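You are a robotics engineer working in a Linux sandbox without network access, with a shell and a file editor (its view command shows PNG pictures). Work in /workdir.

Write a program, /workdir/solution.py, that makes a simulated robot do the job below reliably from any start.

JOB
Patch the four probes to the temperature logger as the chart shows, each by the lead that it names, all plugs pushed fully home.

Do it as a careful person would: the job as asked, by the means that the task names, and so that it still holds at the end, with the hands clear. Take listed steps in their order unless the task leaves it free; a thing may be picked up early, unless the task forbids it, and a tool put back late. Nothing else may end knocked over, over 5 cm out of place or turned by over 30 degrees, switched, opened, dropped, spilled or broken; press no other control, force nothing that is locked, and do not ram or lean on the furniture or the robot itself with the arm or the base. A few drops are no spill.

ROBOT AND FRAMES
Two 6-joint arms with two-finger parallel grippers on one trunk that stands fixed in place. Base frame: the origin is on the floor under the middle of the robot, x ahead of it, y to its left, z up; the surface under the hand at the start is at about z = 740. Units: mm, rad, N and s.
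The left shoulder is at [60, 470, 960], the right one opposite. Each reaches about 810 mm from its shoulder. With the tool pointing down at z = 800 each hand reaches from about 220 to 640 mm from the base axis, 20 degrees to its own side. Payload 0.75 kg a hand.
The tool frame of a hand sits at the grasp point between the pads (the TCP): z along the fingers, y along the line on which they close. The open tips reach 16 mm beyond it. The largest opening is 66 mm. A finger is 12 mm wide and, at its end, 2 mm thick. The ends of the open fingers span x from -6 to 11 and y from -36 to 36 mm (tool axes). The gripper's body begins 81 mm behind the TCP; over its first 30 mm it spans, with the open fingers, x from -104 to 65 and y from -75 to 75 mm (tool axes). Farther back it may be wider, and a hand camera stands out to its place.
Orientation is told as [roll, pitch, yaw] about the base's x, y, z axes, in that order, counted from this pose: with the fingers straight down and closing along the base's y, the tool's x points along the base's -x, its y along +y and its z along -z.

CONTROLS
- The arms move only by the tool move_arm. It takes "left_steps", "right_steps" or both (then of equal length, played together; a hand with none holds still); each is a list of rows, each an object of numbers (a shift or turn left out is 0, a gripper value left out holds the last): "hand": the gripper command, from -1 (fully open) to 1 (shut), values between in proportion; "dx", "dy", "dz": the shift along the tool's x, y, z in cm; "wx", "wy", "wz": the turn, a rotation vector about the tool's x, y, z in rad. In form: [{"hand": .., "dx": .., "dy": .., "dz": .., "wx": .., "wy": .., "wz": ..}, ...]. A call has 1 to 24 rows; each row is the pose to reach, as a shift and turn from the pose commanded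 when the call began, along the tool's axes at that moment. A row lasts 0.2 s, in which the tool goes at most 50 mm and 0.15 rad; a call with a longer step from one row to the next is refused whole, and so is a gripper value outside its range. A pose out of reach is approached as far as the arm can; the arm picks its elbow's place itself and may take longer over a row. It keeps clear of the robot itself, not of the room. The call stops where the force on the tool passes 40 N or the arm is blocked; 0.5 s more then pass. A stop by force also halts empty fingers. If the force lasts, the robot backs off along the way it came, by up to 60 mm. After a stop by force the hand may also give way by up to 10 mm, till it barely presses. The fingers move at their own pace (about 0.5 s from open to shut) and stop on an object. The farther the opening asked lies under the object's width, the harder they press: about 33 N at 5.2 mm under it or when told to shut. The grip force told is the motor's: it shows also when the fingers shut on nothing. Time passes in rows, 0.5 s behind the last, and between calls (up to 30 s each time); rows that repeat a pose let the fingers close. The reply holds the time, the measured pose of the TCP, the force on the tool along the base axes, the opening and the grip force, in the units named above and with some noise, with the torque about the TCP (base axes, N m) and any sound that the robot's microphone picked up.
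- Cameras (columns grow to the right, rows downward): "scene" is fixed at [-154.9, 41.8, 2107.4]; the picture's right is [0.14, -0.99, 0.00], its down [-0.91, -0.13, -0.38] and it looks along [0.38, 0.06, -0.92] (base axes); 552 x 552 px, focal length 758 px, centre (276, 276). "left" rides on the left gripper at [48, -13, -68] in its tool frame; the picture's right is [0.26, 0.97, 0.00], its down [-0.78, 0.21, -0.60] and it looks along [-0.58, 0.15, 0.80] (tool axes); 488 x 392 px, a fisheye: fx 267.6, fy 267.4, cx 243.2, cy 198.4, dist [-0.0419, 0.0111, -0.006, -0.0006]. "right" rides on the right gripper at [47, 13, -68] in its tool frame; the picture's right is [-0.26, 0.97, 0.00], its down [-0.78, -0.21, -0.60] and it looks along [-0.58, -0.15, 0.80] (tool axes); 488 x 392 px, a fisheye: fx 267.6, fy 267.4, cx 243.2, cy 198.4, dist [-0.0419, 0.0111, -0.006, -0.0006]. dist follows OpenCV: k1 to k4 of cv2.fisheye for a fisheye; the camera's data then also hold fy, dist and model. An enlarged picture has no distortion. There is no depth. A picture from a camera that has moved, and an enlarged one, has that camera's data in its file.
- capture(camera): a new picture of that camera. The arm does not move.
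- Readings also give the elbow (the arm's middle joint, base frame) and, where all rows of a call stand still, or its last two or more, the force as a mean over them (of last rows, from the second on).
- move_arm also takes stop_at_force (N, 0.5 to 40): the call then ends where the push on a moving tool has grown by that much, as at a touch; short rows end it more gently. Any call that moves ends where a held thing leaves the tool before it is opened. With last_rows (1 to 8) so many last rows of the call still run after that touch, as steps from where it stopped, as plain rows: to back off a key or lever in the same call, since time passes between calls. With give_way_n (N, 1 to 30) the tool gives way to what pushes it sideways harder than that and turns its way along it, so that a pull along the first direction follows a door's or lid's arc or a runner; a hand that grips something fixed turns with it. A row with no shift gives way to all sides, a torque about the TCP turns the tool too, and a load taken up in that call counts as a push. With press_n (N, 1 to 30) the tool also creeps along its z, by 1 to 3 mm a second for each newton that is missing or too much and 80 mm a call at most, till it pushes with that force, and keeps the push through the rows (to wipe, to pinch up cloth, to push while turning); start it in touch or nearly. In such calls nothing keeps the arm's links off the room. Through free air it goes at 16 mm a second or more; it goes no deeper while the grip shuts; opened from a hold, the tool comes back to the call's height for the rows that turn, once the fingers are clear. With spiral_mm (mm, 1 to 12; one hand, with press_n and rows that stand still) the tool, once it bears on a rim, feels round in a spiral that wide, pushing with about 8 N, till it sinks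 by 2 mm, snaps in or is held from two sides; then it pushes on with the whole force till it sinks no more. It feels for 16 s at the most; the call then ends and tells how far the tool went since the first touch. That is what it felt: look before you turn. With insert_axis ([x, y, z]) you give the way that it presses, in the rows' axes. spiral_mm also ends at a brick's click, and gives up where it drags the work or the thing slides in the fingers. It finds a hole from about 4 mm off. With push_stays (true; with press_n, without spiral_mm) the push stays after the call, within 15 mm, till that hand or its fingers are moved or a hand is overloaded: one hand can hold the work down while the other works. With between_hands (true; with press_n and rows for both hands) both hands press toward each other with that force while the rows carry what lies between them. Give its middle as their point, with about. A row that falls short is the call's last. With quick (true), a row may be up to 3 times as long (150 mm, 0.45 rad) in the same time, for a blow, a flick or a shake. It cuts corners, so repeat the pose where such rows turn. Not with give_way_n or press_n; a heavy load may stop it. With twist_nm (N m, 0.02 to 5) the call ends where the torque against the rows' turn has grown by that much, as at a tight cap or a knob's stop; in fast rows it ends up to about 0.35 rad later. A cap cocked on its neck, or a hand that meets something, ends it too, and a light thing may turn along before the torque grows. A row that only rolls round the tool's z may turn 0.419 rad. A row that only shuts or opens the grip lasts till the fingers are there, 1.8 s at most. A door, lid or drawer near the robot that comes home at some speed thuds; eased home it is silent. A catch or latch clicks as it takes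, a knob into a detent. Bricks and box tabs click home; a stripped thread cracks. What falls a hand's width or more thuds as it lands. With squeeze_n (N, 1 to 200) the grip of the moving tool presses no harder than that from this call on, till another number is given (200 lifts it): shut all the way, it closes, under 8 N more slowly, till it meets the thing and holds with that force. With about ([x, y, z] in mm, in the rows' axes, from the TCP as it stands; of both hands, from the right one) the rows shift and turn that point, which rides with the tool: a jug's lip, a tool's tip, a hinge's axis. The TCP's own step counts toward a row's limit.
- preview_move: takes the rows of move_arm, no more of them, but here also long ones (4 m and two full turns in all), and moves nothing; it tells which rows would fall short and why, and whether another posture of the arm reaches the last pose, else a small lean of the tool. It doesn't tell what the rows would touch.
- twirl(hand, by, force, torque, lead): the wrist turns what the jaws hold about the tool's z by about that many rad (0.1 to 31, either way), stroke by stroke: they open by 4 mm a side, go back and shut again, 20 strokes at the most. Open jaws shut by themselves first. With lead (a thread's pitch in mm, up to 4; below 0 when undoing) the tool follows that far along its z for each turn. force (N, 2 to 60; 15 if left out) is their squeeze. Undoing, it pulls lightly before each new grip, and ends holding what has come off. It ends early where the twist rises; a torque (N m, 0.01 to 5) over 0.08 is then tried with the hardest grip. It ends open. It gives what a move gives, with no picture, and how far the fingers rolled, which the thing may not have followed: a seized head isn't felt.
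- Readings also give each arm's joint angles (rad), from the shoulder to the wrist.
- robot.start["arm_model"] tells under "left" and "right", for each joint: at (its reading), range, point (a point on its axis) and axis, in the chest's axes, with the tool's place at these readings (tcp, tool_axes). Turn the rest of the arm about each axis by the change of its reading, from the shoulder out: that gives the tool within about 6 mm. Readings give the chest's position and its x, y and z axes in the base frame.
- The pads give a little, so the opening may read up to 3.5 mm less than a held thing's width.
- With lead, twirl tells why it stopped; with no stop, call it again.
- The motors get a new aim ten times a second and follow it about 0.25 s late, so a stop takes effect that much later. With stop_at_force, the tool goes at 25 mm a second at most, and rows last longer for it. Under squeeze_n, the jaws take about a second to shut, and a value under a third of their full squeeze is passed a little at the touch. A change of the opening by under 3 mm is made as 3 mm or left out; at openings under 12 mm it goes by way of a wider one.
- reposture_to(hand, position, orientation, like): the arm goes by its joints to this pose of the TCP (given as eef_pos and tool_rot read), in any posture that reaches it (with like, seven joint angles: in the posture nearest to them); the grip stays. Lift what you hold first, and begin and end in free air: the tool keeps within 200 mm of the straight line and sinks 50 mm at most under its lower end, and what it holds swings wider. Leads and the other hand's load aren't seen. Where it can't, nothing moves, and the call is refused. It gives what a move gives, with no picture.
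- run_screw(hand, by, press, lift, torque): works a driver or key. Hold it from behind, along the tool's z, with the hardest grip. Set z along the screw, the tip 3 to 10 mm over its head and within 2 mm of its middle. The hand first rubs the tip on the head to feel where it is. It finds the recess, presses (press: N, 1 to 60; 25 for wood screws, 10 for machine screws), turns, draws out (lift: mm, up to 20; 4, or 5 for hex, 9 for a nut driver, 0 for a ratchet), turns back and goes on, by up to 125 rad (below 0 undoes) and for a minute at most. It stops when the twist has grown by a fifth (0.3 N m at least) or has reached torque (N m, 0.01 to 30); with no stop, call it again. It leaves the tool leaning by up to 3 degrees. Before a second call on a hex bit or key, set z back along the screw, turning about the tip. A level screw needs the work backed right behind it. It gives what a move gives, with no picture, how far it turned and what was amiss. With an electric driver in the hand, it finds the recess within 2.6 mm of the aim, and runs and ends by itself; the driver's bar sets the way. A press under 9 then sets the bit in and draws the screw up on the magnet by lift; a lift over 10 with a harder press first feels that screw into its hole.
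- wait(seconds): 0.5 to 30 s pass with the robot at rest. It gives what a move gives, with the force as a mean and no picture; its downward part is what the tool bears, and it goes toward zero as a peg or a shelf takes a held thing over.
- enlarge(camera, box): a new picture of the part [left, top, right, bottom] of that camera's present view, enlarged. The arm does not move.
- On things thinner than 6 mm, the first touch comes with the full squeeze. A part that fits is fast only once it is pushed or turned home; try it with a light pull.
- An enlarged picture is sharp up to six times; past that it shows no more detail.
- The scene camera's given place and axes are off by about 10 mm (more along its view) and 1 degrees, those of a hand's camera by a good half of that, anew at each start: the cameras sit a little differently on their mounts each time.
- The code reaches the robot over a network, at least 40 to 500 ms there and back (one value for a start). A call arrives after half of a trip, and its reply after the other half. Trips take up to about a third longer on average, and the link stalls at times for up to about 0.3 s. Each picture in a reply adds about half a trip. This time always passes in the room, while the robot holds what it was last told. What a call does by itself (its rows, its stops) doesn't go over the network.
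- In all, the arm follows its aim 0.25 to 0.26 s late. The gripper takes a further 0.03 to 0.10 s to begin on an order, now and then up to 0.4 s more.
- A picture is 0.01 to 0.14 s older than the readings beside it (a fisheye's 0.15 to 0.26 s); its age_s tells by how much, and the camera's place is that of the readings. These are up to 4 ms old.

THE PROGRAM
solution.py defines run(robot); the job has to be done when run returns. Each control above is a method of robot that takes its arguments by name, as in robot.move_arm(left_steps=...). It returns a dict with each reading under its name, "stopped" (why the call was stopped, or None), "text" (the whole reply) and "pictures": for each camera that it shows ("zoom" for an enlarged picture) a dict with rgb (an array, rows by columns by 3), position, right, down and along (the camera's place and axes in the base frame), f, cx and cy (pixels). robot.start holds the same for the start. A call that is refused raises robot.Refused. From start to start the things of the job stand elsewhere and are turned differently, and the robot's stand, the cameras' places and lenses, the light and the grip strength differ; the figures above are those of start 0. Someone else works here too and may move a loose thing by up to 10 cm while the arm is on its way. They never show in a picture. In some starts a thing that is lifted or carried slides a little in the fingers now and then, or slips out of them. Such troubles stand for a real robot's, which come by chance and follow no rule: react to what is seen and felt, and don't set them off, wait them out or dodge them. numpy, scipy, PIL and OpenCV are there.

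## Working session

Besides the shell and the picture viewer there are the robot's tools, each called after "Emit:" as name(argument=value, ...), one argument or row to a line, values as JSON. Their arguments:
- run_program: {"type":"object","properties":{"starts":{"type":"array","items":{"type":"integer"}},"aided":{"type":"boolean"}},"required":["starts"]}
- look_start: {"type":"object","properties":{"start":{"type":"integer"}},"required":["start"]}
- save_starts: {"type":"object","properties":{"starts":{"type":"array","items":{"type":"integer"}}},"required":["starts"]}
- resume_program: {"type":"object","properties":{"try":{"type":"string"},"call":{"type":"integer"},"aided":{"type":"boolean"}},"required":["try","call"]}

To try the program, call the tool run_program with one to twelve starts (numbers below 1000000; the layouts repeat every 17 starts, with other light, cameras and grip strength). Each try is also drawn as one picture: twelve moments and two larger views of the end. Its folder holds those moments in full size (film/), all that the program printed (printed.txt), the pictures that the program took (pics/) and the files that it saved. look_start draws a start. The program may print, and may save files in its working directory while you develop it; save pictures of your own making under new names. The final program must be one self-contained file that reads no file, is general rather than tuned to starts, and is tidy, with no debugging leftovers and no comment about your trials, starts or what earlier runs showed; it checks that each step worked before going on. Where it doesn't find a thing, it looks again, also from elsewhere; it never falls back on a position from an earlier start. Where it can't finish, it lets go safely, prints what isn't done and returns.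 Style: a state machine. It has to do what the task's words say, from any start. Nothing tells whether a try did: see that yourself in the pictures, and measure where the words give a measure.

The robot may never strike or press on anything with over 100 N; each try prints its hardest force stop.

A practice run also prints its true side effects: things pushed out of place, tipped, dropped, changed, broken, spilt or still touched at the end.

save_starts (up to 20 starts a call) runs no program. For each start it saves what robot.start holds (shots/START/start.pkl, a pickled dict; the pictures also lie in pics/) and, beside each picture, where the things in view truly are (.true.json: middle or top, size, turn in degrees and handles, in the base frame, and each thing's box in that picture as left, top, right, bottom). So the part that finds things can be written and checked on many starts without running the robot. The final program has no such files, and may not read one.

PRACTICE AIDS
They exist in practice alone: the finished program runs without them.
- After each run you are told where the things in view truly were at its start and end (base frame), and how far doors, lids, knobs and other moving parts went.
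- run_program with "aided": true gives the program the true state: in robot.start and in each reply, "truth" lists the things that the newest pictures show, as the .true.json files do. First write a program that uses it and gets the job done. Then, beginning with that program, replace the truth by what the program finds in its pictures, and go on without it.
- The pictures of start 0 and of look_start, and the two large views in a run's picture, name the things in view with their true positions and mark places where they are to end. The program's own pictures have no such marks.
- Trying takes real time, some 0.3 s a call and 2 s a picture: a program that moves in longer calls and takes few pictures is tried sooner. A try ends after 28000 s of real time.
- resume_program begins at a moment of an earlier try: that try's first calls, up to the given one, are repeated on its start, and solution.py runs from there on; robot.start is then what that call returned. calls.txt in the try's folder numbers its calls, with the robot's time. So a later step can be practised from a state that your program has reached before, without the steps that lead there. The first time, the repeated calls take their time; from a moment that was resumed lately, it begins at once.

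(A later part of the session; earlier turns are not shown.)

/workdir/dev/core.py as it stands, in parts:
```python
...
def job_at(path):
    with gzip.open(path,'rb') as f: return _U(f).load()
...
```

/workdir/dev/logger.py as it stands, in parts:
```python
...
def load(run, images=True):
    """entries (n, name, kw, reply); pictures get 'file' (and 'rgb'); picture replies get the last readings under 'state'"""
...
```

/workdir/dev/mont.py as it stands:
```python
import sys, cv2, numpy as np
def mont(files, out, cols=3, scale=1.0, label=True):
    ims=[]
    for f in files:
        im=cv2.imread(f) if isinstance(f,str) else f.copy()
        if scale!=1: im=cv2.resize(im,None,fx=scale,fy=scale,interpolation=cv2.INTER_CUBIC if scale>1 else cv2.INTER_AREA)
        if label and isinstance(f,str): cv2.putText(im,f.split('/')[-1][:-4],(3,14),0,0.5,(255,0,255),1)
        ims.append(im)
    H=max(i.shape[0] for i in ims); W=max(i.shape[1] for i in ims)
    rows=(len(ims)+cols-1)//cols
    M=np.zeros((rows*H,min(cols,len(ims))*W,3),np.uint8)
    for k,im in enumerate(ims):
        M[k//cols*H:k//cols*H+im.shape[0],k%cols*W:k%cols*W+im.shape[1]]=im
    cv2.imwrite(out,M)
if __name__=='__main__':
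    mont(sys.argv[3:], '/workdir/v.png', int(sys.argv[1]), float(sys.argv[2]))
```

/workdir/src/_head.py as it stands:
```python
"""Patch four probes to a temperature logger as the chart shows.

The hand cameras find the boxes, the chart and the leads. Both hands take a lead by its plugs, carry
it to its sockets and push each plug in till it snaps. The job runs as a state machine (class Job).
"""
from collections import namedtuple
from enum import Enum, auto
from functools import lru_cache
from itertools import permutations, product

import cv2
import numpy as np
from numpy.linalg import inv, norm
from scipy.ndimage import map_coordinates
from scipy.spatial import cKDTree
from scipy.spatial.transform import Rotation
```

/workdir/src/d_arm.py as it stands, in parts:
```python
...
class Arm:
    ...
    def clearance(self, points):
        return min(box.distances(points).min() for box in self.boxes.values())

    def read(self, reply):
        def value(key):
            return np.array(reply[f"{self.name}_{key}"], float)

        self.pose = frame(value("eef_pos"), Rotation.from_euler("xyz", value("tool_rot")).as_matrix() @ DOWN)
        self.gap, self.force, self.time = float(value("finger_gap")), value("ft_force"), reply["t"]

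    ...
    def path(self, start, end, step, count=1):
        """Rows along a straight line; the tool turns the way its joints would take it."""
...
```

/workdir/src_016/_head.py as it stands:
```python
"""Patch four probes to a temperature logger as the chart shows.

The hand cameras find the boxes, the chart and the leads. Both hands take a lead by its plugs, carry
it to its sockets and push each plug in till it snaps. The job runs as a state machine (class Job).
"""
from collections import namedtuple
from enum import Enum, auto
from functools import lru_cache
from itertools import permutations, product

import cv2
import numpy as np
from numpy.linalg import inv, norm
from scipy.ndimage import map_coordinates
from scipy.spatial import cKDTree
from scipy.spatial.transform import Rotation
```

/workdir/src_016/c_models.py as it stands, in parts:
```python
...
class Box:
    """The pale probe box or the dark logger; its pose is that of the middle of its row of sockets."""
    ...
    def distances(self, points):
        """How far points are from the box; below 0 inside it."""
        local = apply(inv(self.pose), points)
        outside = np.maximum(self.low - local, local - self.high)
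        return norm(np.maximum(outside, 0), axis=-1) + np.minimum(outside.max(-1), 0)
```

```bash
cd /workdir && sed -n 331,620p src/z_run.py; cat dev/build.py dev/logger.py dev/core.py dev/t11.py
```

```text
        around = TableMap([view], plug[:2, 3] - 45, plug[:2, 3] + 45, plug[2, 3] - 4, arm.boxes.values())
        grip = plan_grip(arm, plug, end.side, self.clutter(around, end.colour), end.failed_grips)
        if grip is None:
            raise Setback(f"{end} is out of reach")
        log("grip", apply(grip.tool, TIP_Z * Z), Rotation.from_matrix(grip.tool[:3, :3] @ DOWN).as_euler("ZXY") * 57.3, grip.gap, grip.cost, arm.clearance(plug[None, :3, 3]))
        if gap_between(arm.aim, levelled(plug) @ grip.tool)[1] > 0.35:
            self.hover(arm, levelled(plug) @ grip.tool)
            plug = self.see_lying(arm, end, plug, 14, 8)
        arm.go(backed(levelled(plug) @ grip.tool, 42))
        plug = self.see_lying(arm, end, plug, 9, 5)
        arm.set_gap(grip.gap)
        arm.creep(backed(levelled(plug) @ grip.tool, 17), TIP_Z * Z, arm.pose[:3, 2])
        plug = self.see_lying(arm, end, plug, 3, 2)
        tool = levelled(plug) @ grip.tool
        end.failed_grips.append(tool)
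        if grip.rise > 0.7:
            arm.creep(backed(tool, grip.rise + 1), TIP_Z * Z, plug[:3, 0])
            log("pre", apply(inv(tool) @ arm.pose, TIP_Z * Z) - TIP_Z * Z, arm.force)
            arm.set_gap(grip.snug)
        arm.creep(tool, TIP_Z * Z, plug[:3, 0])
        log("at", apply(inv(tool) @ arm.pose, TIP_Z * Z) - TIP_Z * Z, arm.force)
        held = inv(arm.pose) @ plug
        arm.set_gap(0)
        log("gap", arm.gap)
        if not HOLDING[0] < arm.gap < HOLDING[1]:
            raise Setback(f"the fingers did not close on {end} alone")
        end.holder, (end.held, end.twist) = arm, between_pads(held, arm.gap)
        arm.floor = plug[2, 3]
        end.failed_grips.pop()
        self.picks.pop(0)
        if grip.flipped:
            self.picks = []
            return State.LAY_DOWN
        return State.PICK if self.picks else State.LIFT

    def lift(self):
        """Raise the held plugs clear of the other leads, the boxes and the stand, giving their cord a little slack."""
        routes = {}
        for end in self.in_hand():
            arm, plug = end.holder, end.plug
            if plug[2, 3] > arm.floor + 25:
                continue
            slack = frame(-6 * plug[:3, 0])
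            away = X * (np.clip(STAND_FRONT + 100 - plug[0, 3], 0, 30) - max(75 - arm.clearance(plug[None, :3, 3]), 0))
            starts = [shift @ backed(arm.aim, back) for shift in (slack, np.eye(4)) for back in (25, 12)]
            first = first_easy(arm, starts + [raised(arm.aim, 15), frame(away / 3 + 15 * Z) @ arm.aim])
            routes[arm] = [first, first_easy(arm, [frame(away + up * Z) @ slack @ first for up in (45, 25)] + [first])]
        if routes:
            go(routes, step=15)
        return State.BRING

    # ---- putting a plug in

    def see_held(self, end, loose, view=None):
        """Find the plug in the fingers anew. Returns whether it was made out."""
        arm = end.holder
        if arm.gap < HOLDING[0]:
            raise Setback(f"{end} has slipped out")
        view = view or arm.look(end.plug[:3, 3], 30)
        held = end.held @ turn(end.twist * X)
        fit = fit_held_plug(view, end.colour, held, loose)
        if not loose and gap_between(fit.pose, view.tool @ held)[0] > 1:
            fit = fit_held_plug(view, end.colour, held, True)
        share = colour_share(view, end.colour, fit.pose)
        log("held", apply(inv(view.tool) @ fit.pose, [0, 0, 0]), grip_figures(frame(-arm.bias) @ inv(view.tool) @ fit.pose) * [1, 1, 57.3], untwisted(inv(view.tool) @ fit.pose)[1], arm.gap, fit.found.mean(), share)
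        if fit.found.mean() < 0.3 or share < 0.5:
            return False
        end.held, end.twist = untwisted(inv(view.tool) @ fit.pose)
        return True

    def see_socket(self, end, loose):
        """Find the held plug and its socket in one picture. Returns whether the plug was made out."""
        view = end.arm.look([end.socket[:3, 3], apply(end.plug, -PIN_TIP)], 16)
        if not self.see_held(end, loose, view):
            return False
        plug = view.tool @ end.held @ turn(end.twist * X)
        fit = fit_ring_past_plug(view, end.box, end.pale, end.index, plug, 5 if loose else 2)
        log("ring", (fit.pose - end.box)[:3, 3], fit.found.mean(), len(fit.found))
        if fit.found.sum() >= 14 and fit.found.mean() > 0.5:
            end.box = fit.pose
        log("tip", end.tip, np.degrees(rotvec(inv(before(end.socket, 0, end.roll)) @ end.plug)), "F", end.arm.force)
        return True

    def ready(self, end):
        """Whether a plug lies so in the hand that this hand can put it in; sets the roll for that."""
        if end.holder is not end.arm or end.setbacks >= MOST_SETBACKS or not well_held(end.gripped):
            return False
        roll = insertion_roll(end.arm, end.socket, end.pale, end.gripped)
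        end.roll = end.roll if roll is None else roll
        return roll is not None

    def bring(self):
        """Carry one plug to above its socket, while the other hand holds the other end nearby."""
        held = self.in_hand()
        if not held:
            return State.SURVEY
        ready = [end for end in held if self.see_held(end, True) and self.ready(end)]
        self.end = end = (ready or held)[0]
        if not ready:
            return State.LAY_DOWN
        routes = {end.arm: [end.tool_at(25, 45)]}
        for mate in held:
            if mate is not end:
                shift = max(HANDS_APART - mate.side * (mate.socket - end.socket)[1, 3], 0) * mate.side * Y
                poses = (frame(shift + 40 * Z) @ before(mate.socket, standoff, roll) @ inv(mate.held)
                         for standoff in (60, 100, 140, 180, 220) for roll in (0, mate.roll))
                routes[mate.holder] = [first_easy(mate.holder, poses)]
        go(routes, step=22)
        return State.ALIGN

    def align(self):
        """Bring the pin square before the hole: forward and downward only, with a look after each step."""
        end, arm = self.end, self.end.arm
        arm.go(end.tool_at(24, 1), step=15)
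        if not self.see_socket(end, True) or not self.ready(end):
            raise Setback(f"{end} has shifted in the fingers")
        for standoff, height in ((14, 2), (8, 0.7), (4.5, 0), (2, 0)):
            arm.creep(end.tool_at(standoff, height), apply(end.gripped, PIN_TIP), end.socket[:3, 0])
            if not self.see_socket(end, False) or not well_held(end.gripped):
                raise Setback(f"{end} has shifted in the fingers")
            if end.tip[0] > -6.5 and norm(end.tip[1:]) < 0.9:
                break
        if norm(end.tip[1:]) > 2:
            raise Setback(f"{end} does not line up with its socket")
        self.stalls = 0
        return State.PUSH

    def press(self, end, start, depth, force):
        """From the pose start, aim the pin so deep into its socket, with a force in the socket's axes."""
        axes, pin = end.socket[:3, :3], apply(end.gripped, PIN_TIP)
        target = frame(apply(end.socket, depth * X) - apply(start, pin)) @ start
        reply = end.arm.press(target, pin, axes[:, 0] * np.sign(force[0]), axes @ force)
        log("press", depth, force, end.tip, end.arm.force, reply.get("heard"), reply["stopped"])
        return reply

    def push(self):
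        """Push along the pin, harder and harder, till the plug snaps home."""
        end, arm = self.end, self.end.arm
        start, snapped = arm.pose, False
        for force in PUSHES:
            reply = self.press(end, start, np.clip(end.tip[0] + 3, 3, PIN_LENGTH), force)
            snapped = "snap" in str(reply.get("heard"))
            if snapped or reply["stopped"] or (force[0] >= 10 and end.tip[0] < 3):
                break
        if not reply["stopped"]:
            snapped |= "snap" in str(self.press(end, start, end.tip[0], (0, 0, 0)).get("heard"))
        if self.see_socket(end, False) and end.tip[0] > 5.5:
            error = (end.tip - PIN_LENGTH * X) * [snapped, 1, 1]    # the hole shows where the pin truly is
            if norm(error) < 4.5:
                arm.bias = arm.bias + 0.7 * arm.pose[:3, :3].T @ end.socket[:3, :3] @ error
            log("bias", arm.name, arm.bias)
        if not snapped or end.tip[0] < 6:
            raise Setback(f"{end} did not go home")
        return State.RELEASE

    def pull_out(self, end):
        """Draw a plug that is in or at its socket straight back."""
        start = end.arm.pose
        for force in range(2, 33, 3):
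            if end.tip[0] < -1:
                break
            self.press(end, start, end.tip[0] - 5, (-force, 0, 0))
        self.press(end, start, -18, (0, 0, 0))

    def release(self):
        end, arm = self.end, self.end.arm
        end.home, end.holder, end.sightings, self.end = True, None, {}, None
        arm.set_gap(28)
        arm.go(first_easy(arm, (backed(arm.aim, back) for back in (45, 30))), step=15)
        self.withdraw(arm)
        return State.BRING

    def withdraw(self, arm):
        """Take an empty hand up and away."""
        ups = [frame([-back, 0, up]) @ arm.aim for up in (70, 40, 0) for back in (20, 50, 0, -30)]
        arm.go(next((pose for pose in ups if arm.ease(pose) > 0.02), arm.aim), self.perch(arm))

    # ---- when things go otherwise

    def lay_down(self):
        """Put a plug on a free spot of the table, to be gripped anew."""
        end, arm = self.end, self.end.holder
        clutter = np.concatenate([self.clutter(chart, end.colour) for chart in self.maps.values()])
        anchor = self.mate(end).place
        anchor = end.place - 450 * end.side * Y if anchor is None else anchor
        tool = free_spot(arm, end.held, end.side, end.arm, anchor, clutter) @ inv(end.held)
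        route = [raised(tool, 50), raised(tool, 20)]
        if end.plug[2, 3] < arm.floor + 25:
            route.insert(0, first_easy(arm, (backed(arm.aim, back) for back in (35, 20, 0))))
        arm.go(*route, step=18)
        arm.creep(raised(tool, -3), end.held[:3, 3], X)
        log("laid", end.plug[:3, 3], arm.force)
        end.setbacks += 1
        self.let_go(arm)
        self.end = None
        return State.LIFT

    def let_go(self, arm):
        for end in self.in_hand():
            if end.holder is arm:
                end.holder, end.sightings = None, {arm: end.plug}
        arm.set_gap(max(arm.gap, 27))
        clear = backed(arm.aim, 40), raised(arm.aim, 30)
        arm.go(next((pose for pose in clear if arm.ease(pose) > 0.02), arm.aim), step=15)
        self.withdraw(arm)

    def recover(self):
        """Take stock of what the hands still hold, and go on from there."""
        self.end = None
        for arm in self.arms:
            end = next((end for end in self.in_hand() if end.holder is arm), None)
            if end is None or arm.gap < HOLDING[0] or self.stalls > 5:
                if arm.aim[2, 3] < 1000:
                    self.let_go(arm)
            elif end.arm is arm and end.tip[0] > -8 and norm(end.tip[1:]) < 20:
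                self.pull_out(end)
        if self.picks and self.in_hand() and self.stalls < 3:
            self.map_table([self.picks[0][1]], self.stalls - 1)
            return State.PICK
        self.picks = []
        return State.LIFT

    # ---- checking the work

    def seated_depth(self, end):
        """How deep a plug's pin is in its socket, seen with the hand above it; None if it is not there."""
        view = end.arm.look(apply(end.socket, -16 * X), 36)
        plug = before(end.socket, -PIN_LENGTH, end.roll + end.twist)
        end.box = fit_ring_past_plug(view, end.box, end.pale, end.index, plug, 6).pose
        plugs = [before(end.socket, -PIN_LENGTH, end.roll + end.twist + roll) for roll in (0, -0.4, 0.4, 0.8)]
        rough = plugs, np.outer(np.arange(-9, 1.1, 0.75), end.socket[:3, 0])
        fit = fit_plug(view, end.colour, plugs[0], [0.5, 0.02, 0.02, 5, 0.2, 0.2], 1.5, rough)
        log("seat fit", fit.found.mean(), colour_share(view, end.colour, fit.pose))
        if colour_share(view, end.colour, fit.pose) < 0.4:
            return None
        return apply(inv(end.socket) @ fit.pose, PIN_TIP)[0]

    def inspect(self):
        """Look at every plug once more, since one lead can drag at another."""
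        self.inspections += 1
        if self.inspections > 6:
            return State.FINISH
        for arm in self.arms:
            ends = [end for end in self.ends if end.home and end.arm is arm]
            for end in sorted(ends, key=lambda end: -end.socket[1, 3]):
                self.hover(arm, before(end.socket, -PIN_LENGTH, end.roll) @ grip_pose(), 45)
                depth = self.seated_depth(end)
                log("inspect", end, depth)
                if depth is None or depth < SEATED:
                    print(f"inspect: {end} is not home")
                    end.home = False
                    if depth is not None:
                        self.end, end.sightings = end, {arm: before(end.socket, -depth, end.roll)}
                        return State.REGRIP
            self.withdraw(arm)
        again = any(not end.home and end.setbacks < MOST_SETBACKS for end in self.ends)
        return State.SURVEY if again else State.FINISH

    def regrip(self):
        """Take hold of a plug that is only partly in its socket."""
        end, arm = self.end, self.end.arm
        plug = end.sightings[arm]
        arm.set_gap(28)
        for back in (17, 0):
            arm.creep(backed(plug @ grip_pose(), back), TIP_Z * Z, plug[:3, 0])
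        held = frame(arm.bias) @ inv(arm.pose) @ plug
        arm.set_gap(0)
        end.holder, (end.held, end.twist) = arm, between_pads(held, arm.gap)
        if not self.see_held(end, True):
            raise Setback(f"{end} is not to be made out in the fingers")
        return State.PUSH

    def finish(self):
        undone = [str(end) for end in self.ends if not end.home] if self.ends else ["all four leads"]
        print("not done: " + "; ".join(undone) if undone else "all eight plugs are home")
        for arm in self.arms:
            if arm.aim[2, 3] < 1000:
                self.let_go(arm)
        return State.DONE


def run(robot):
    Job(robot).run()
import glob, sys, re
# build.py [final] [extra.py] [state.pkl]: solution.py = src parts (+ experiment); with "final" the logger is left out
args=sys.argv[1:]
parts=['/workdir/src/_head.py']+sorted(glob.glob('/workdir/src/[a-z]_*.py'))+[a for a in args if a.endswith('.py')]
text='\n\n'.join(open(f).read() for f in parts)
if 'final' in args:
    text=re.sub(r'^ *(log|note)\(.*\n','',text,flags=re.M)
else:
    import os
    resume=next((os.path.abspath(a) for a in args if a.endswith('.pkl')),None)
    text+=f'\n\nRESUME={resume!r}'+open('/workdir/dev/tail.py').read()
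open('/workdir/solution.py','w').write(text)
compile(text,'solution.py','exec')
import pickle, cv2, numpy as np, glob
class Logged:
    """dev-only wrapper: records every call and reply"""
    def __init__(self, robot):
        self._r = robot; self.Refused = robot.Refused; self.start = robot.start
        self.f = open('log.pkl', 'wb'); self.n = 0; self._dump('start', {}, robot.start)
    def _dump(self, name, kw, r):
        r = dict(r); r['pictures'] = {c: {k: v for k, v in p.items() if k != 'rgb'} for c, p in r.get('pictures', {}).items()}
        pickle.dump((self.n, name, kw, r), self.f); self.f.flush()
    def note(self, tag, data):
        pickle.dump((self.n, 'note', tag, data), self.f); self.f.flush()
    def __getattr__(self, name):
        fn = getattr(self._r, name)
        def call(**kw):
            r = fn(**kw); self.n += 1; self._dump(name, kw, r); return r
        return call
def load(run, images=True):
    """entries (n, name, kw, reply); pictures get 'file' (and 'rgb'); picture replies get the last readings under 'state'"""
    if not run.startswith('/') and not run.startswith('runs'): run = glob.glob(f'/workdir/runs/{run}_*')[0]
    out = []
    with open(f'{run}/log.pkl', 'rb') as f:
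        while True:
            try: out.append(pickle.load(f))
            except (EOFError, pickle.UnpicklingError): break
    files = sorted(glob.glob(f'{run}/pics/*.png'), key=lambda s: int(s.split('/')[-1].split('_')[0]))
    state = None
    for n, name, kw, r in out:
        if name == 'note': continue
        if 'left_eef_pos' in r: state = r
        else: r['state'] = state
        for c, p in r['pictures'].items():
            k = next((i for i, f in enumerate(files) if f.endswith(f'_{c}.png')), None)
            if k is None: continue
            p['file'] = files.pop(k)
            if images: p['rgb'] = cv2.imread(p['file'])[:, :, ::-1].copy()
    return out
def rgb(p):
    if 'rgb' not in p: return dict(p, rgb=cv2.imread(p['file'])[:, :, ::-1].copy())
    return p
import glob, sys, os, pickle
sys.path.insert(0,'/workdir/dev')
for _f in ['/workdir/src/_head.py']+sorted(glob.glob('/workdir/src/[a-y]_*.py')):
    exec(compile(open(_f).read(),_f,'exec'))
from logger import load, rgb
from mont import mont
np.set_printoptions(precision=3,suppress=True,linewidth=170)
def read_pose(r,h): return frame(r[h+'_eef_pos'], Rotation.from_euler('xyz', r[h+'_tool_rot']).as_matrix() @ np.diag([-1.,1,-1]))
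def draw(view, pose, outline, found=None, im=None, k=1):
    if im is None: im=cv2.resize(view.rgb[:,:,::-1].clip(0,255).astype(np.uint8),None,fx=k,fy=k,interpolation=cv2.INTER_CUBIC)
    px=view.project(apply(pose,outline[:,0]))
    for i,q in enumerate(px):
        if abs(q).max()<5000: cv2.circle(im,tuple((((q+0.5)*k-0.5)*16).astype(int)),10,(0,255,0) if found is None or found[i] else (255,0,255),-1,cv2.LINE_AA,4)
    return im
class Fake:
    def __init__(s,start): s.start=start
def arms_of(start): r=Fake(start); return Arm(r,'left'),Arm(r,'right')
def shot(k): return pickle.load(open(f'/workdir/shots/{k}/start.pkl','rb'))
def views(run,balance=True):
    """zoom views of a run, with the noted camera fixes"""
    log=load(run); arms={a.name:a for a in arms_of(log[0][3])}; out=[]
    for n,name,tag,d in log:
        if name=='note' and tag=='fix':
            arms[d[0]].fix=d[1]
            if len(d)>3: arms[d[0]].balance=d[3]
    for n,name,kw,r in log:
        if name=='enlarge' and kw['camera'] in arms:
            a=arms[kw['camera']]; v=View(r['pictures']['zoom'],a.fix); v.tool=v.pose@inv(a.mount@a.fix); v.gap=r['state'][a.name+'_finger_gap']; v.n=n; v.arm=a; v.state=r['state']
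            if balance: v.rgb=v.rgb*a.balance.astype(np.float32)
            out.append(v)
    return out
import gzip,re
exec(compile(re.sub(r'^ *(log|note)\(.*\n','',open('/workdir/src/z_run.py').read(),flags=re.M),'z_run','exec'))
class _U(pickle.Unpickler):
    def persistent_load(s,p): return None if p=='robot' else globals()[p[4:]]
def job_at(path):
    with gzip.open(path,'rb') as f: return _U(f).load()
def view_of(entry,arm,boxes=True):
    n,name,kw,r=entry
    v=View(rgb(r['pictures']['zoom']),arm.fix); v.tool=v.pose@inv(arm.mount@arm.fix); v.gap=r['state'][arm.name+'_finger_gap']; v.n=n; v.state=r['state']
    t=table_tint(v,arm.boxes.values()); v.rgb=v.rgb*(arm.balance if t is None else t).astype(np.float32); return v
def seated_cases(runs):
    out=[]
    for d in runs:
        lg={e[0]:e for e in load(d,False) if e[1]=='enlarge'}
        for f in sorted(glob.glob(d+'/states/*_release.pkl'),key=lambda s:int(s.split('/')[-1].split('_')[0])):
            n=int(f.split('/')[-1].split('_')[0]); job=job_at(f); e=job.end
            out.append((d[5:],n,e,view_of(lg[n],e.arm)))
    return out
from core import *
import time
data=pickle.load(open('layouts.pkl','rb')); L,R=arms_of(shot(0))
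t=time.time()
for k,(pb,lb,found) in data.items():
    line=f'{k:2d}'
    for a in (L,R): a.boxes={True:Box(pb,True),False:Box(lb,False)}
    for (c,s),P in found.items():
        a=(L,R)[s]; P=P.copy(); P[2,3]=a.table+7
        for dx in ((0,-8) if P[0,3]<260 else (0,)):
            Q=frame([dx,0,0])@P; g=plan_grip(a,Q,a.side)
            if g is None: line+=f' {c[0]}{s}:NONE({Q[0,3]:.0f})'
            elif g.cost>.5:
                e=Rotation.from_matrix(g.tool[:3,:3]@DOWN).as_euler('ZXY'); line+=f' {c[0]}{s}(x{Q[0,3]:.0f} d{a.clearance(Q[None,:3,3]):.0f} y{e[0]:.1f} r{e[1]:.1f} t{-e[2]:.2f} g{g.gap:.0f} c{g.cost:.0f})'
    print(line)
print(time.time()-t)
for x in (215,205,200,195,190):
  for yaw in (1.3,1.57,1.85):
    for a,y in ((L,360),(R,-179)):
        Q=frame([x,y,a.table+7])@turn(a.side*yaw*Z); g=plan_grip(a,Q,a.side)
        e=g and Rotation.from_matrix(g.tool[:3,:3]@DOWN).as_euler('ZXY')
        print(x,yaw,a.name,g and f'y{e[0]:.1f} r{e[1]:.1f} t{-e[2]:.2f} g{g.gap:.0f} c{g.cost:.0f}',end=' | ')
  print()
```

```bash
cd /workdir && for s in 0 5 14 13; do echo == $s; grep -E "SETBACK|^ *[0-9. ]*grip |LAY_DOWN|inspect " runs/018_start$s/debug.txt | cut -c1-170 | head -40; done; cat dev/tail.py
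```

```text
== 0
[70] LAY_DOWN the yellow plug for socket 3 of the logger
[77] LAY_DOWN the yellow plug for socket 1 of the probe box
[178] SETBACK the blue plug for socket 3 of the probe box has slipped out
[222] SETBACK the blue plug for socket 3 of the probe box has slipped out
[242] SETBACK the fingers did not close on the blue plug for socket 3 of the probe box alone
[264] LAY_DOWN the blue plug for socket 3 of the probe box
[333] SETBACK the fingers did not close on the green plug for socket 2 of the logger alone
[461] inspect the yellow plug for socket 1 of the probe box 9.84
[463] inspect the red plug for socket 2 of the probe box 9.97
[465] inspect the blue plug for socket 3 of the probe box 9.73
[467] inspect the green plug for socket 4 of the probe box 9.81
[470] inspect the red plug for socket 1 of the logger 10.19
[472] inspect the green plug for socket 2 of the logger 10.3
[474] inspect the yellow plug for socket 3 of the logger 10.26
[476] inspect the blue plug for socket 4 of the logger 9.73
== 5
[210] SETBACK a move was stopped (stopped in row 4 (right hand): the force on the tool passed its limit at 40 N (the readings are from after the stop); the commanded pose
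[231] SETBACK the fingers did not close on the yellow plug for socket 3 of the logger alone
[243] SETBACK the yellow plug for socket 3 of the logger is no longer where it was
[284] SETBACK the fingers did not close on the yellow plug for socket 3 of the logger alone
[306] LAY_DOWN the yellow plug for socket 3 of the logger
[421] inspect the yellow plug for socket 1 of the probe box 9.81
[423] inspect the red plug for socket 2 of the probe box 10.06
[425] inspect the blue plug for socket 3 of the probe box 10.1
[427] inspect the green plug for socket 4 of the probe box 9.78
[430] inspect the red plug for socket 1 of the logger 9.75
[432] inspect the green plug for socket 2 of the logger 9.45
[434] inspect the yellow plug for socket 3 of the logger 10.31
[436] inspect the blue plug for socket 4 of the logger 10.29
== 14
[104] SETBACK the blue plug for socket 4 of the logger does not line up with its socket
[341] inspect the yellow plug for socket 1 of the probe box 10.33
[343] inspect the red plug for socket 2 of the probe box 10.41
[345] inspect the blue plug for socket 3 of the probe box 10.03
[347] inspect the green plug for socket 4 of the probe box 9.85
[350] inspect the red plug for socket 1 of the logger 10.17
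[352] inspect the green plug for socket 2 of the logger 10.08
[354] inspect the yellow plug for socket 3 of the logger 10.18
[356] inspect the blue plug for socket 4 of the logger 10.2
== 13
[72] LAY_DOWN the yellow plug for socket 3 of the logger
[80] LAY_DOWN the yellow plug for socket 1 of the probe box
[115] LAY_DOWN the yellow plug for socket 1 of the probe box
[121] LAY_DOWN the yellow plug for socket 3 of the logger
[174] LAY_DOWN the yellow plug for socket 3 of the logger
[198] LAY_DOWN the yellow plug for socket 3 of the logger
[216] SETBACK the yellow plug for socket 3 of the logger is no longer where it was
[247] SETBACK a pose is out of reach
[249] SETBACK a pose is out of reach
[251] SETBACK a pose is out of reach
[253] SETBACK a pose is out of reach
[255] SETBACK a pose is out of reach
[257] SETBACK a pose is out of reach
[313] LAY_DOWN the green plug for socket 2 of the logger
[431] SETBACK the yellow plug for socket 3 of the logger is no longer where it was
[453] LAY_DOWN the yellow plug for socket 3 of the logger
[475] LAY_DOWN the yellow plug for socket 3 of the logger
[497] LAY_DOWN the yellow plug for socket 3 of the logger
[519] LAY_DOWN the yellow plug for socket 3 of the logger
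[552] SETBACK a pose is out of reach
[554] SETBACK a pose is out of reach
[556] SETBACK a pose is out of reach
[558] SETBACK a pose is out of reach
[560] LAY_DOWN the red plug for socket 2 of the probe box
[566] LAY_DOWN the red plug for socket 1 of the logger
[611] inspect the yellow plug for socket 1 of the probe box 8.31
[634] SETBACK the yellow plug for socket 1 of the probe box did not go home
[660] inspect the yellow plug for socket 1 of the probe box 10.32
[662] inspect the blue plug for socket 3 of the probe box 10.14
[664] inspect the green plug for socket 4 of the probe box 9.88
[666] inspect the red plug for socket 1 of the logger 9.89
[668] inspect the green plug for socket 2 of the logger 9.97
[671] inspect the blue plug for socket 4 of the logger 9.7


import sys, os, pickle, json, time; sys.path.insert(0,'/workdir/dev')
from logger import Logged
np.set_printoptions(precision=3,suppress=True,linewidth=170)
_run=run
_out=open('debug.txt','w')
def log(*a): print(f'[{_rb.n}]',*[round(float(x),2) if isinstance(x,(float,np.floating)) else x.round(1) if isinstance(x,np.ndarray) else x for x in a],file=_out,flush=True)
def note(tag,data): _rb.note(tag,data)
class _P(pickle.Pickler):
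    def persistent_id(s,o):
        if o is _rb: return 'robot'
        if isinstance(o,type) and globals().get(o.__name__) is o and o.__module__==__name__: return 'cls:'+o.__name__
class _U(pickle.Unpickler):
    def persistent_load(s,p): return _rb if p=='robot' else globals()[p[4:]]
def _wrap(name):
    fn=getattr(Job,name)
    def state(self):
        import gzip
        os.makedirs('states',exist_ok=True)
        keep={m:m.rgb for m in self.maps.values()}
        for m in keep: m.rgb=m.rgb.clip(0,255).astype(np.uint8)[:1,:1]
        with gzip.open(f'states/{_rb.n}_{name}.pkl','wb',1) as f: _P(f).dump(self)
        for m in keep: m.rgb=keep[m]
        return fn(self)
    setattr(Job,name,state)
if 'Job' in globals():
    for _s in State:
        if _s.name!='DONE': _wrap(_s.name.lower())
def load_job(path):
    import gzip
    with gzip.open(path,'rb') as f: return _U(f).load()
def run(robot):
    global _rb
    _rb=Logged(robot)
    if RESUME:
        job=load_job(RESUME); n,name=os.path.basename(RESUME)[:-4].split('_',1); _rb.n=int(n)
        if 'resumed' in globals(): return resumed(job)
        return job.run(State[name.upper()])
    _run(_rb)
```

```bash
cd /workdir && cat dev/t14.py dev/t15.py dev/pics.py dev/show.py
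```

```text
import sys; sys.path.insert(0,'/workdir/dev')
from core import *
job=job_at('runs/018_start13/states/247_bring.pkl')
end,mate=job.in_hand()
print(end,end.holder.name,end.roll,end.arm.ease(end.tool_at(25,45)))
print(mate,mate.holder.name,mate.roll,mate.socket[:3,3])
shift = max(HANDS_APART - mate.side * (mate.socket - end.socket)[1, 3], 0) * mate.side * Y
for so in (60,100,140,180,220):
    p=frame(shift + 40 * Z) @ before(mate.socket, so, 0) @ inv(mate.held); print(p[:3,3],mate.holder.ease(p),mate.holder.linkage.solve(p))
for e in job.ends:
  if e.pale: continue
  for arm in job.arms:
    s=''
    for tilt in (.2,.27,.33,.4,.47,.55,.65,.75):
        r=insertion_roll(arm,e.socket,e.pale,inv(grip_pose(-1,4.5,tilt))); s+=f' {tilt}:'+('  -  ' if r is None else f'{r:5.2f}')
    print(e.index,arm.name[0],s)
import sys; sys.path.insert(0,'/workdir/dev')
from core import *
f=sorted(glob.glob('runs/018_start13/states/*_inspect.pkl'))[0]; job=job_at(f); lg={e[0]:e for e in load('runs/018_start13',False) if e[1]=='enlarge'}
end=[e for e in job.ends if e.colour=='yellow' and e.pale][0]; arm=end.arm
view=view_of(lg[611],arm); arm.look=lambda *a: view
ims=[]
for k in range(2):
    old=end.box; d=job.seated_depth(end); print(d,(end.box-old)[:3,3],end.twist,end.roll)
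    plug=before(end.socket,-d,end.roll); im=draw(view,plug,shown_outline(view,end.colour,plug)); ims.append(draw(view,end.box,socket_outline(end.index,True),im=im))
cv2.imwrite('dev/o.png',cv2.resize(np.hstack(ims),None,fx=.8,fy=.8))
import sys; sys.path.insert(0,'/workdir/dev')
from core import *
lg=load('runs/'+sys.argv[1],False); want=[int(x) for x in sys.argv[2].split(',')]; W=int(sys.argv[3]) if len(sys.argv)>3 else 480
ims=[]
for n,name,kw,r in lg:
    if name!='note' and n in want:
        for c,p in r['pictures'].items():
            im=cv2.imread(p['file']); k=W/max(im.shape[:2]); im=cv2.resize(im,None,fx=k,fy=k,interpolation=cv2.INTER_AREA); o=np.zeros((W,W,3),np.uint8); o[:im.shape[0],:im.shape[1]]=im
            cv2.putText(o,f"{n} {kw.get('camera',c)}",(4,16),0,.55,(0,0,255),2); ims.append(o)
C=max(1,min(len(ims),1500//W))
while len(ims)%C: ims.append(np.zeros((W,W,3),np.uint8))
cv2.imwrite('dev/o.png',np.vstack([np.hstack(ims[i:i+C]) for i in range(0,len(ims),C)]))
import sys; sys.path.insert(0,'/workdir/dev')
from logger import load
log=load(sys.argv[1],False); a,b=int(sys.argv[2]),int(sys.argv[3]); w=int(sys.argv[4]) if len(sys.argv)>4 else 700
for n,name,kw,r in log:
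    if a<=n<=b and name!='note':
        print('---',n,name,{k:(len(v) if isinstance(v,list) and k.endswith('steps') else v) for k,v in kw.items()}, [p.get('file','').split('/')[-1] for p in r['pictures'].values()])
        if name!='enlarge': print(r['text'][:w])
```

```bash
cd /workdir && sed -n '/SURVEY/,$p' runs/018_start0/debug.txt | sed -n 1,34p | cut -c1-200; echo; grep -hE "\] (grip|gap|LIFT)" -A0 runs/018_start13/debug.txt | head -12 | cut -c1-200; grep -A2 -E "\] BRING" runs/018_start13/debug.txt | head -12 | cut -c1-200
```

```text
[43] SURVEY None
[48] seen [('y', 1, array([442., 378., 754.])), ('y', -1, array([ 499., -163.,  766.])), ('r', 1, array([260., 369., 754.])), ('r', -1, array([ 292., -165.,  766.])), ('b', 1, array([466., 295., 754.]
[48] PICK None
[51] lying [450.1 374.9 747. ] [-0.3 -2.7 92.2] 0.75 1.0
[51] grip [-2.5 -0.1  0.1] [-14.3 -22.9 -15.5] 30.2 6.42 37.42
[53] lying [454.1 374.  746.4] [-1.2 -3.9 92.8] 0.87 1.0
[56] lying [454.6 373.  747. ] [-1.7 -3.6 92.8] 0.84 1.0
[57] pre [-0.5  0.3 -3. ] [-4.8  1.2  4.4]
[59] at [-0.5 -2.6 -0.1] [-3.1  1.1  4.8]
[60] gap 15.2
[60] PICK the yellow plug for socket 1 of the probe box
[63] lying [ 480.4 -170.3  738.5] [  2.    0.2 -93.9] 0.86 1.0
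[63] grip [ 2.6  0.  -3.3] [180.    0.  -29.8] 25.0 13.2 57.05
[65] lying [ 473.3 -168.3  738.8] [  2.2   0.1 -93.7] 0.91 1.0
[68] lying [ 472.  -168.4  741.4] [  2.5  -1.1 -93.1] 0.88 1.0
[69] at [ 2.8  0.2 -4.3] [-9.9 -8.3 11.6]
[70] gap 12.9
[70] LAY_DOWN the yellow plug for socket 3 of the logger
[72] laid [ 387.9 -110.1  741.9] [ -9.  -11.1  25.4]
[75] LIFT None
[76] BRING None
[77] held [-2.6  0.4 20.8] [-2.2 -2.  11.5] 0.05 12.9 0.58 1.0
[77] LAY_DOWN the yellow plug for socket 1 of the probe box
[79] laid [391.9 309.9 749.2] [-0.9 -0.4  5.4]
[82] LIFT None
[82] BRING None
[82] SURVEY None
[87] seen [('y', 1, array([385., 321., 754.])), ('y', -1, array([ 416., -191.,  766.])), ('r', 1, array([261., 370., 754.])), ('r', -1, array([ 292., -165.,  766.])), ('b', 1, array([466., 296., 754.]
[87] PICK None
[90] lying [391.7 317.5 747.4] [ 0.5 -3.8 85.3] 0.95 1.0
[90] grip [-2.5  0.  -3.9] [ -0.    0.  -22.9] 25.0 0.0 95.87
[92] lying [391.6 316.8 746.9] [ 2.4 -4.8 85.1] 0.9 1.0
[95] lying [392.3 314.8 748.2] [ 1.7 -3.8 84.9] 0.91 1.0
[96] at [-0.6 -1.2 -1.4] [ 1.1 -1.   2.6]

[53] grip [ 5.5 -0.5 -2.6] [ -0.  -11.5 -15.5] 26.39 3.84 74.39
--
[62] gap 12.8
--
[65] grip [ 2.5  0.  -3.9] [180.    0.  -22.9] 25.0 12.0 164.14
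--
[72] gap 12.8
--
[78] LIFT None
--
[85] LIFT None
--
[79] BRING None
[80] held [ 4.7  0.2 11. ] [ 7.   5.9 12.1] 0.01 12.8 0.65 1.0
[80] LAY_DOWN the yellow plug for socket 1 of the probe box
--
[85] BRING None
[85] SURVEY None
[90] seen [('y', 1, array([486., 472., 752.])), ('y', -1, array([341.,  14., 758.])), ('r', 1, array([356., 454., 752.])), ('r', -1, array([378., -97., 758.])), ('b', 1, array([443., 318., 752.])), ('
--
[113] BRING the yellow plug for socket 3 of the logger
[114] held [ 1.8  0.1 12.8] [ 4.5  4.  20.4] -0.01 12.8 0.66 0.17
[115] held [ 0.5 -0.3 12.5] [2.3 5.6 9.5] 0.05 12.8 0.54 1.0
--
```

```bash
cd /workdir && cat > dev/tilts.py <<'E'
import re,sys,glob
# planned vs held grip figures
for f in sorted(glob.glob(f'/workdir/runs/{sys.argv[1]}_*/debug.txt')):
    L=open(f).read().split('\n'); plans=[]; out=[]
    for i,l in enumerate(L):
        if '] grip ' in l: g=l
        if '] gap ' in l: plans.append((g,l))
        if '] LIFT' in l and plans:
            h=[x for x in L[i:i+5] if '] held' in x]
            for (g,gp),hh in zip(plans[-len(h):],h):
                print(f[14:-10],g[:90],'|',gp.split()[-1],'|',re.findall(r'\[[^\]]*\]',hh)[2])
            plans=[]
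E
python3 dev/tilts.py 018
```

```text
018_start0 [63] grip [ 2.6  0.  -3.3] [180.    0.  -29.8] 25.0 13.2 57.05 | 12.9 | [-2.2 -2.  11.5]
018_start0 [90] grip [-2.5  0.  -3.9] [ -0.    0.  -22.9] 25.0 0.0 95.87 | 12.9 | [-1.3  4.  19. ]
018_start0 [100] grip [-2.5  0.  -3.9] [ -0.    0.  -22.9] 25.0 0.0 119.01 | 12.9 | [-0.6  5.  17.8]
018_start0 [253] grip [-2.4  0.4  1.3] [-14.3 -22.9 -29.8] 25.2 7.34 15.1 | 14.5 | [-1.6 -3.2 25.1]
018_start0 [277] grip [-2.5  0.  -3.9] [ -0.    0.  -22.9] 25.0 0.0 176.61 | 12.9 | [-0.8  4.3 19.1]
018_start0 [326] grip [-2.5  0.  -0.8] [ -0.    0.  -15.5] 20.0 4.83 194.88 | 0.0 | [-2.6  4.1 19.1]
018_start0 [342] grip [-6.5 -0.5 -2.6] [ -0.  -11.5 -15.5] 21.39 7.04 197.35 | 12.9 | [-7.3  2.5 10.3]
018_start0 [398] grip [-2.5  0.3 -2.9] [ -0.    5.7 -22.9] 25.7 0.42 223.23 | 12.9 | [-2.8  4.1 18.3]
018_start0 [408] grip [-2.5  0.  -3.9] [ -0.    0.  -22.9] 25.0 0.0 222.59 | 12.9 | [-0.2  5.6 20.5]
018_start13 [65] grip [ 2.5  0.  -3.9] [180.    0.  -22.9] 25.0 12.0 164.14 | 12.8 | [ 7.   5.9 12.1]
018_start13 [93] grip [ 1.5 -0.3 -2.9] [ -0.   -5.7 -22.9] 25.7 0.9 108.61 | 12.8 | [ 4.5  4.  20.4]
018_start13 [103] grip [ 1.4  0.6 -2.3] [ 14.3  11.5 -15.5] 28.86 4.86 260.62 | 12.8 | [2.3 5.6 9.5]
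018_start13 [134] grip [-2.5  0.  -3.9] [ -0.    0.  -22.9] 25.0 0.0 107.31 | 12.8 | [-0.9  3.9 20.6]
018_start13 [144] grip [-2.5  0.  -3.9] [ -0.    0.  -22.9] 25.0 0.0 204.87 | 12.8 | [-0.4  5.5 16.2]
018_start13 [187] grip [-2.5  0.4 -1.9] [  0.   11.5 -22.9] 26.39 1.08 167.01 | 12.8 | [-5.4  4.6 16.9]
018_start13 [227] grip [-2.5  0.  -3.9] [ -0.    0.  -22.9] 25.0 0.0 232.37 | 12.8 | [-2.1  6.4 18.6]
018_start13 [237] grip [-2.5  0.  -3.9] [ -0.    0.  -22.9] 25.0 0.0 227.33 | 12.8 | [-0.6  4.7 15.9]
018_start13 [271] grip [-2.5  0.  -0.2] [ -0.    0.  -22.9] 25.0 4.64 112.24 | 12.8 | [-6.2  5.  25. ]
018_start13 [281] grip [-2.5  0.  -3.9] [ -0.    0.  -22.9] 25.0 0.0 166.42 | 12.8 | [-3.4  5.1 16.8]
018_start13 [326] grip [-2.5 -0.3 -2.9] [ -0.   -5.7 -22.9] 25.7 0.42 123.46 | 12.8 | [-3.4  3.5 24.4]
018_start13 [363] grip [-2.5  0.  -3.9] [ -0.    0.  -22.9] 25.0 0.0 148.47 | 12.8 | [ 0.   4.3 20.3]
018_start13 [373] grip [-2.5  0.  -3.9] [ -0.    0.  -22.9] 25.0 0.0 241.24 | 12.8 | [-0.8  4.4 17.4]
018_start13 [442] grip [-2.5  0.4 -1.9] [  0.   11.5 -22.9] 26.39 1.08 174.42 | 12.8 | [-1.2  3.3 16.7]
018_start13 [466] grip [ 1.5  0.  -3.9] [ -0.    0.  -22.9] 25.0 0.48 183.52 | 12.8 | [ 3.2  4.3 18.1]
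018_start13 [488] grip [ 1.5  0.  -3.9] [ -0.    0.  -22.9] 25.0 0.48 188.0 | 12.8 | [ 2.5  3.3 16. ]
018_start13 [510] grip [-2.5  0.  -3.9] [ -0.    0.  -22.9] 25.0 0.0 183.48 | 12.8 | [ 0.1  4.  17.1]
018_start13 [532] grip [-2.5  0.  -3.9] [ -0.    0.  -22.9] 25.0 0.0 247.43 | 12.8 | [-1.9  4.4 20.6]
018_start13 [542] grip [-2.5  0.  -3.9] [ -0.    0.  -22.9] 25.0 0.0 212.53 | 12.8 | [-0.5  3.9 17.1]
018_start13 [579] grip [-2.5  0.  -3.9] [ -0.    0.  -22.9] 25.0 0.0 217.74 | 12.8 | [-0.9  4.6 20.6]
018_start14 [49] grip [-2.5  0.2  0.7] [-14.3 -22.9 -22.9] 30.2 5.12 42.63 | 13.0 | [-1.1  0.3 20.5]
018_start14 [61] grip [-2.6  0.3 -0.5] [ 14.3  17.2 -22.9] 29.54 3.98 78.9 | 12.8 | [-2.   2.6 15.8]
018_start14 [136] grip [-2.5  0.  -3.9] [ -0.    0.  -22.9] 25.0 0.0 122.16 | 12.8 | [-3.5  3.9 17.9]
018_start14 [146] grip [-2.5  0.  -3.9] [ -0.    0.  -22.9] 25.0 0.0 144.1 | 12.8 | [ 0.7  6.2 18.4]
018_start14 [203] grip [-2.5  0.  -3.9] [ -0.    0.  -22.9] 25.0 0.0 227.94 | 12.8 | [-3.2  4.5 18.2]
018_start14 [213] grip [-2.5  0.  -3.9] [ -0.    0.  -22.9] 25.0 0.0 192.49 | 12.8 | [-0.   5.7 19. ]
018_start14 [271] grip [-2.5  0.4 -1.9] [ -0.   11.5 -22.9] 26.39 1.08 235.9 | 12.8 | [-3.4  3.4 18.3]
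018_start14 [283] grip [-2.5 -0.3 -0.8] [  0.  -17.2 -22.9] 27.07 1.98 312.15 | 12.8 | [-0.1  3.8 19.5]
018_start5 [49] grip [-2.5  0.  -3.9] [ -0.    0.  -22.9] 25.0 0.3 138.06 | 12.9 | [-1.4  4.4 18.8]
018_start5 [59] grip [-2.5  0.4 -1.9] [ -0.   11.5 -22.9] 26.39 1.08 76.49 | 12.9 | [-2.5  4.9 19.7]
018_start5 [122] grip [-2.5 -0.3 -0.8] [  0.  -17.2 -22.9] 27.07 1.98 83.56 | 12.9 | [-1.4  2.2 17.6]
018_start5 [134] grip [-2.5  0.  -3.9] [ -0.    0.  -22.9] 25.0 0.0 100.21 | 12.9 | [-3.   4.4 17.8]
018_start5 [191] grip [-2.5  0.  -3.9] [ -0.    0.  -22.9] 25.0 0.0 178.59 | 12.9 | [-0.7  4.8 17.3]
018_start5 [219] grip [-2.3 -0.9  2. ] [ 14.3  28.6 -22.9] 30.83 6.56 33.63 | 0.0 | [-0.9  4.6 17.4]
018_start5 [295] grip [-2.6 -2.1  3. ] [ -0.   34.4 -29.8] 28.95 8.03 23.47 | 15.0 | [-3.8 -6.2 21.9]
018_start5 [319] grip [-2.5  0.  -3.9] [ -0.    0.  -22.9] 25.0 0.0 260.99 | 12.9 | [-1.2  4.6 18.1]
018_start5 [329] grip [-2.5  0.  -3.9] [ -0.    0.  -22.9] 25.0 0.0 203.65 | 12.9 | [-1.2  4.4 19.4]
018_start5 [388] grip [-2.5  0.  -3.9] [ -0.    0.  -22.9] 25.0 0.0 97.12 | 12.9 | [ 0.   4.2 17.8]
```

```bash
cd /workdir && cat > dev/t16.py <<'E'
import sys; sys.path.insert(0,'/workdir/dev')
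from core import *
data=pickle.load(open('dev/layouts.pkl','rb'))
for k,(pb,lb,found) in data.items():
    B=[Box(pb,True),Box(lb,False)]
    print(k,'true clearance:',' '.join(f"{c[0]}{s}:{min(b.distances(P[None,:3,3])[0] for b in B):.0f}" for (c,s),P in found.items() if min(b.distances(P[None,:3,3])[0] for b in B)<110), end=' || ')
    for d in sorted(glob.glob(f'runs/01[268]_start{k}'))[-1:]:
        fs=sorted(glob.glob(d+'/states/*_pick.pkl'),key=lambda s:int(s.split('/')[-1].split('_')[0]))
        if not fs: continue
        job=job_at(fs[0])
        for e in job.ends:
            a=job.arms[e.side<0]
            if a in e.sightings:
                P=found[(e.colour,int(e.side<0))]; t=min(b.distances(P[None,:3,3])[0] for b in B)
                if t<110: print(f"{e.colour[0]}{int(e.side<0)}:{a.clearance(e.sightings[a][None,:3,3]):.0f}",end=' ')
    print()
E
python3 dev/t16.py
```

```text
0 true clearance: y0:40 b0:15 y1:48 || y0:46 y1:47 b0:22 
1 true clearance: y0:18 b0:109 g1:54 b1:50 || 
2 true clearance: b0:19 g1:65 || 
3 true clearance: b0:93 b1:69 || b0:92 b1:71 Traceback (most recent call last):
  File "/workdir/dev/t16.py", line 14, in <module>
    P=found[(e.colour,int(e.side<0))]; t=min(b.distances(P[None,:3,3])[0] for b in B)
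      ~~~~~^^^^^^^^^^^^^^^^^^^^^^^^^^
KeyError: ('green', 0)
```

```bash
cd /workdir && sed -i 's/if a in e.sightings:/if a in e.sightings and (e.colour,int(e.side<0)) in found:/; s/if not fs: continue/if not fs: print(); continue/' dev/t16.py && python3 dev/t16.py
```

```text
0 true clearance: y0:40 b0:15 y1:48 || y0:46 y1:47 b0:22 
1 true clearance: y0:18 b0:109 g1:54 b1:50 || 

2 true clearance: b0:19 g1:65 || 

3 true clearance: b0:93 b1:69 || b0:92 b1:71 
4 true clearance: y0:38 b0:108 y1:35 b1:70 || 

5 true clearance: b0:77 y1:3 g1:69 b1:86 || y1:-0 b0:84 b1:83 g1:69 
6 true clearance: y0:49 y1:40 || 

7 true clearance: b0:38 b1:69 || 

8 true clearance: y0:85 b0:69 y1:46 b1:55 || 

9 true clearance: y0:50 b0:96 b1:70 || 

10 true clearance:  || 

11 true clearance: g0:81 b0:48 y1:34 g1:104 || y1:35 b0:49 g0:81 g1:106 
12 true clearance: b0:81 b1:77 || 

13 true clearance: y0:71 g0:105 || y0:69 g0:101 
```

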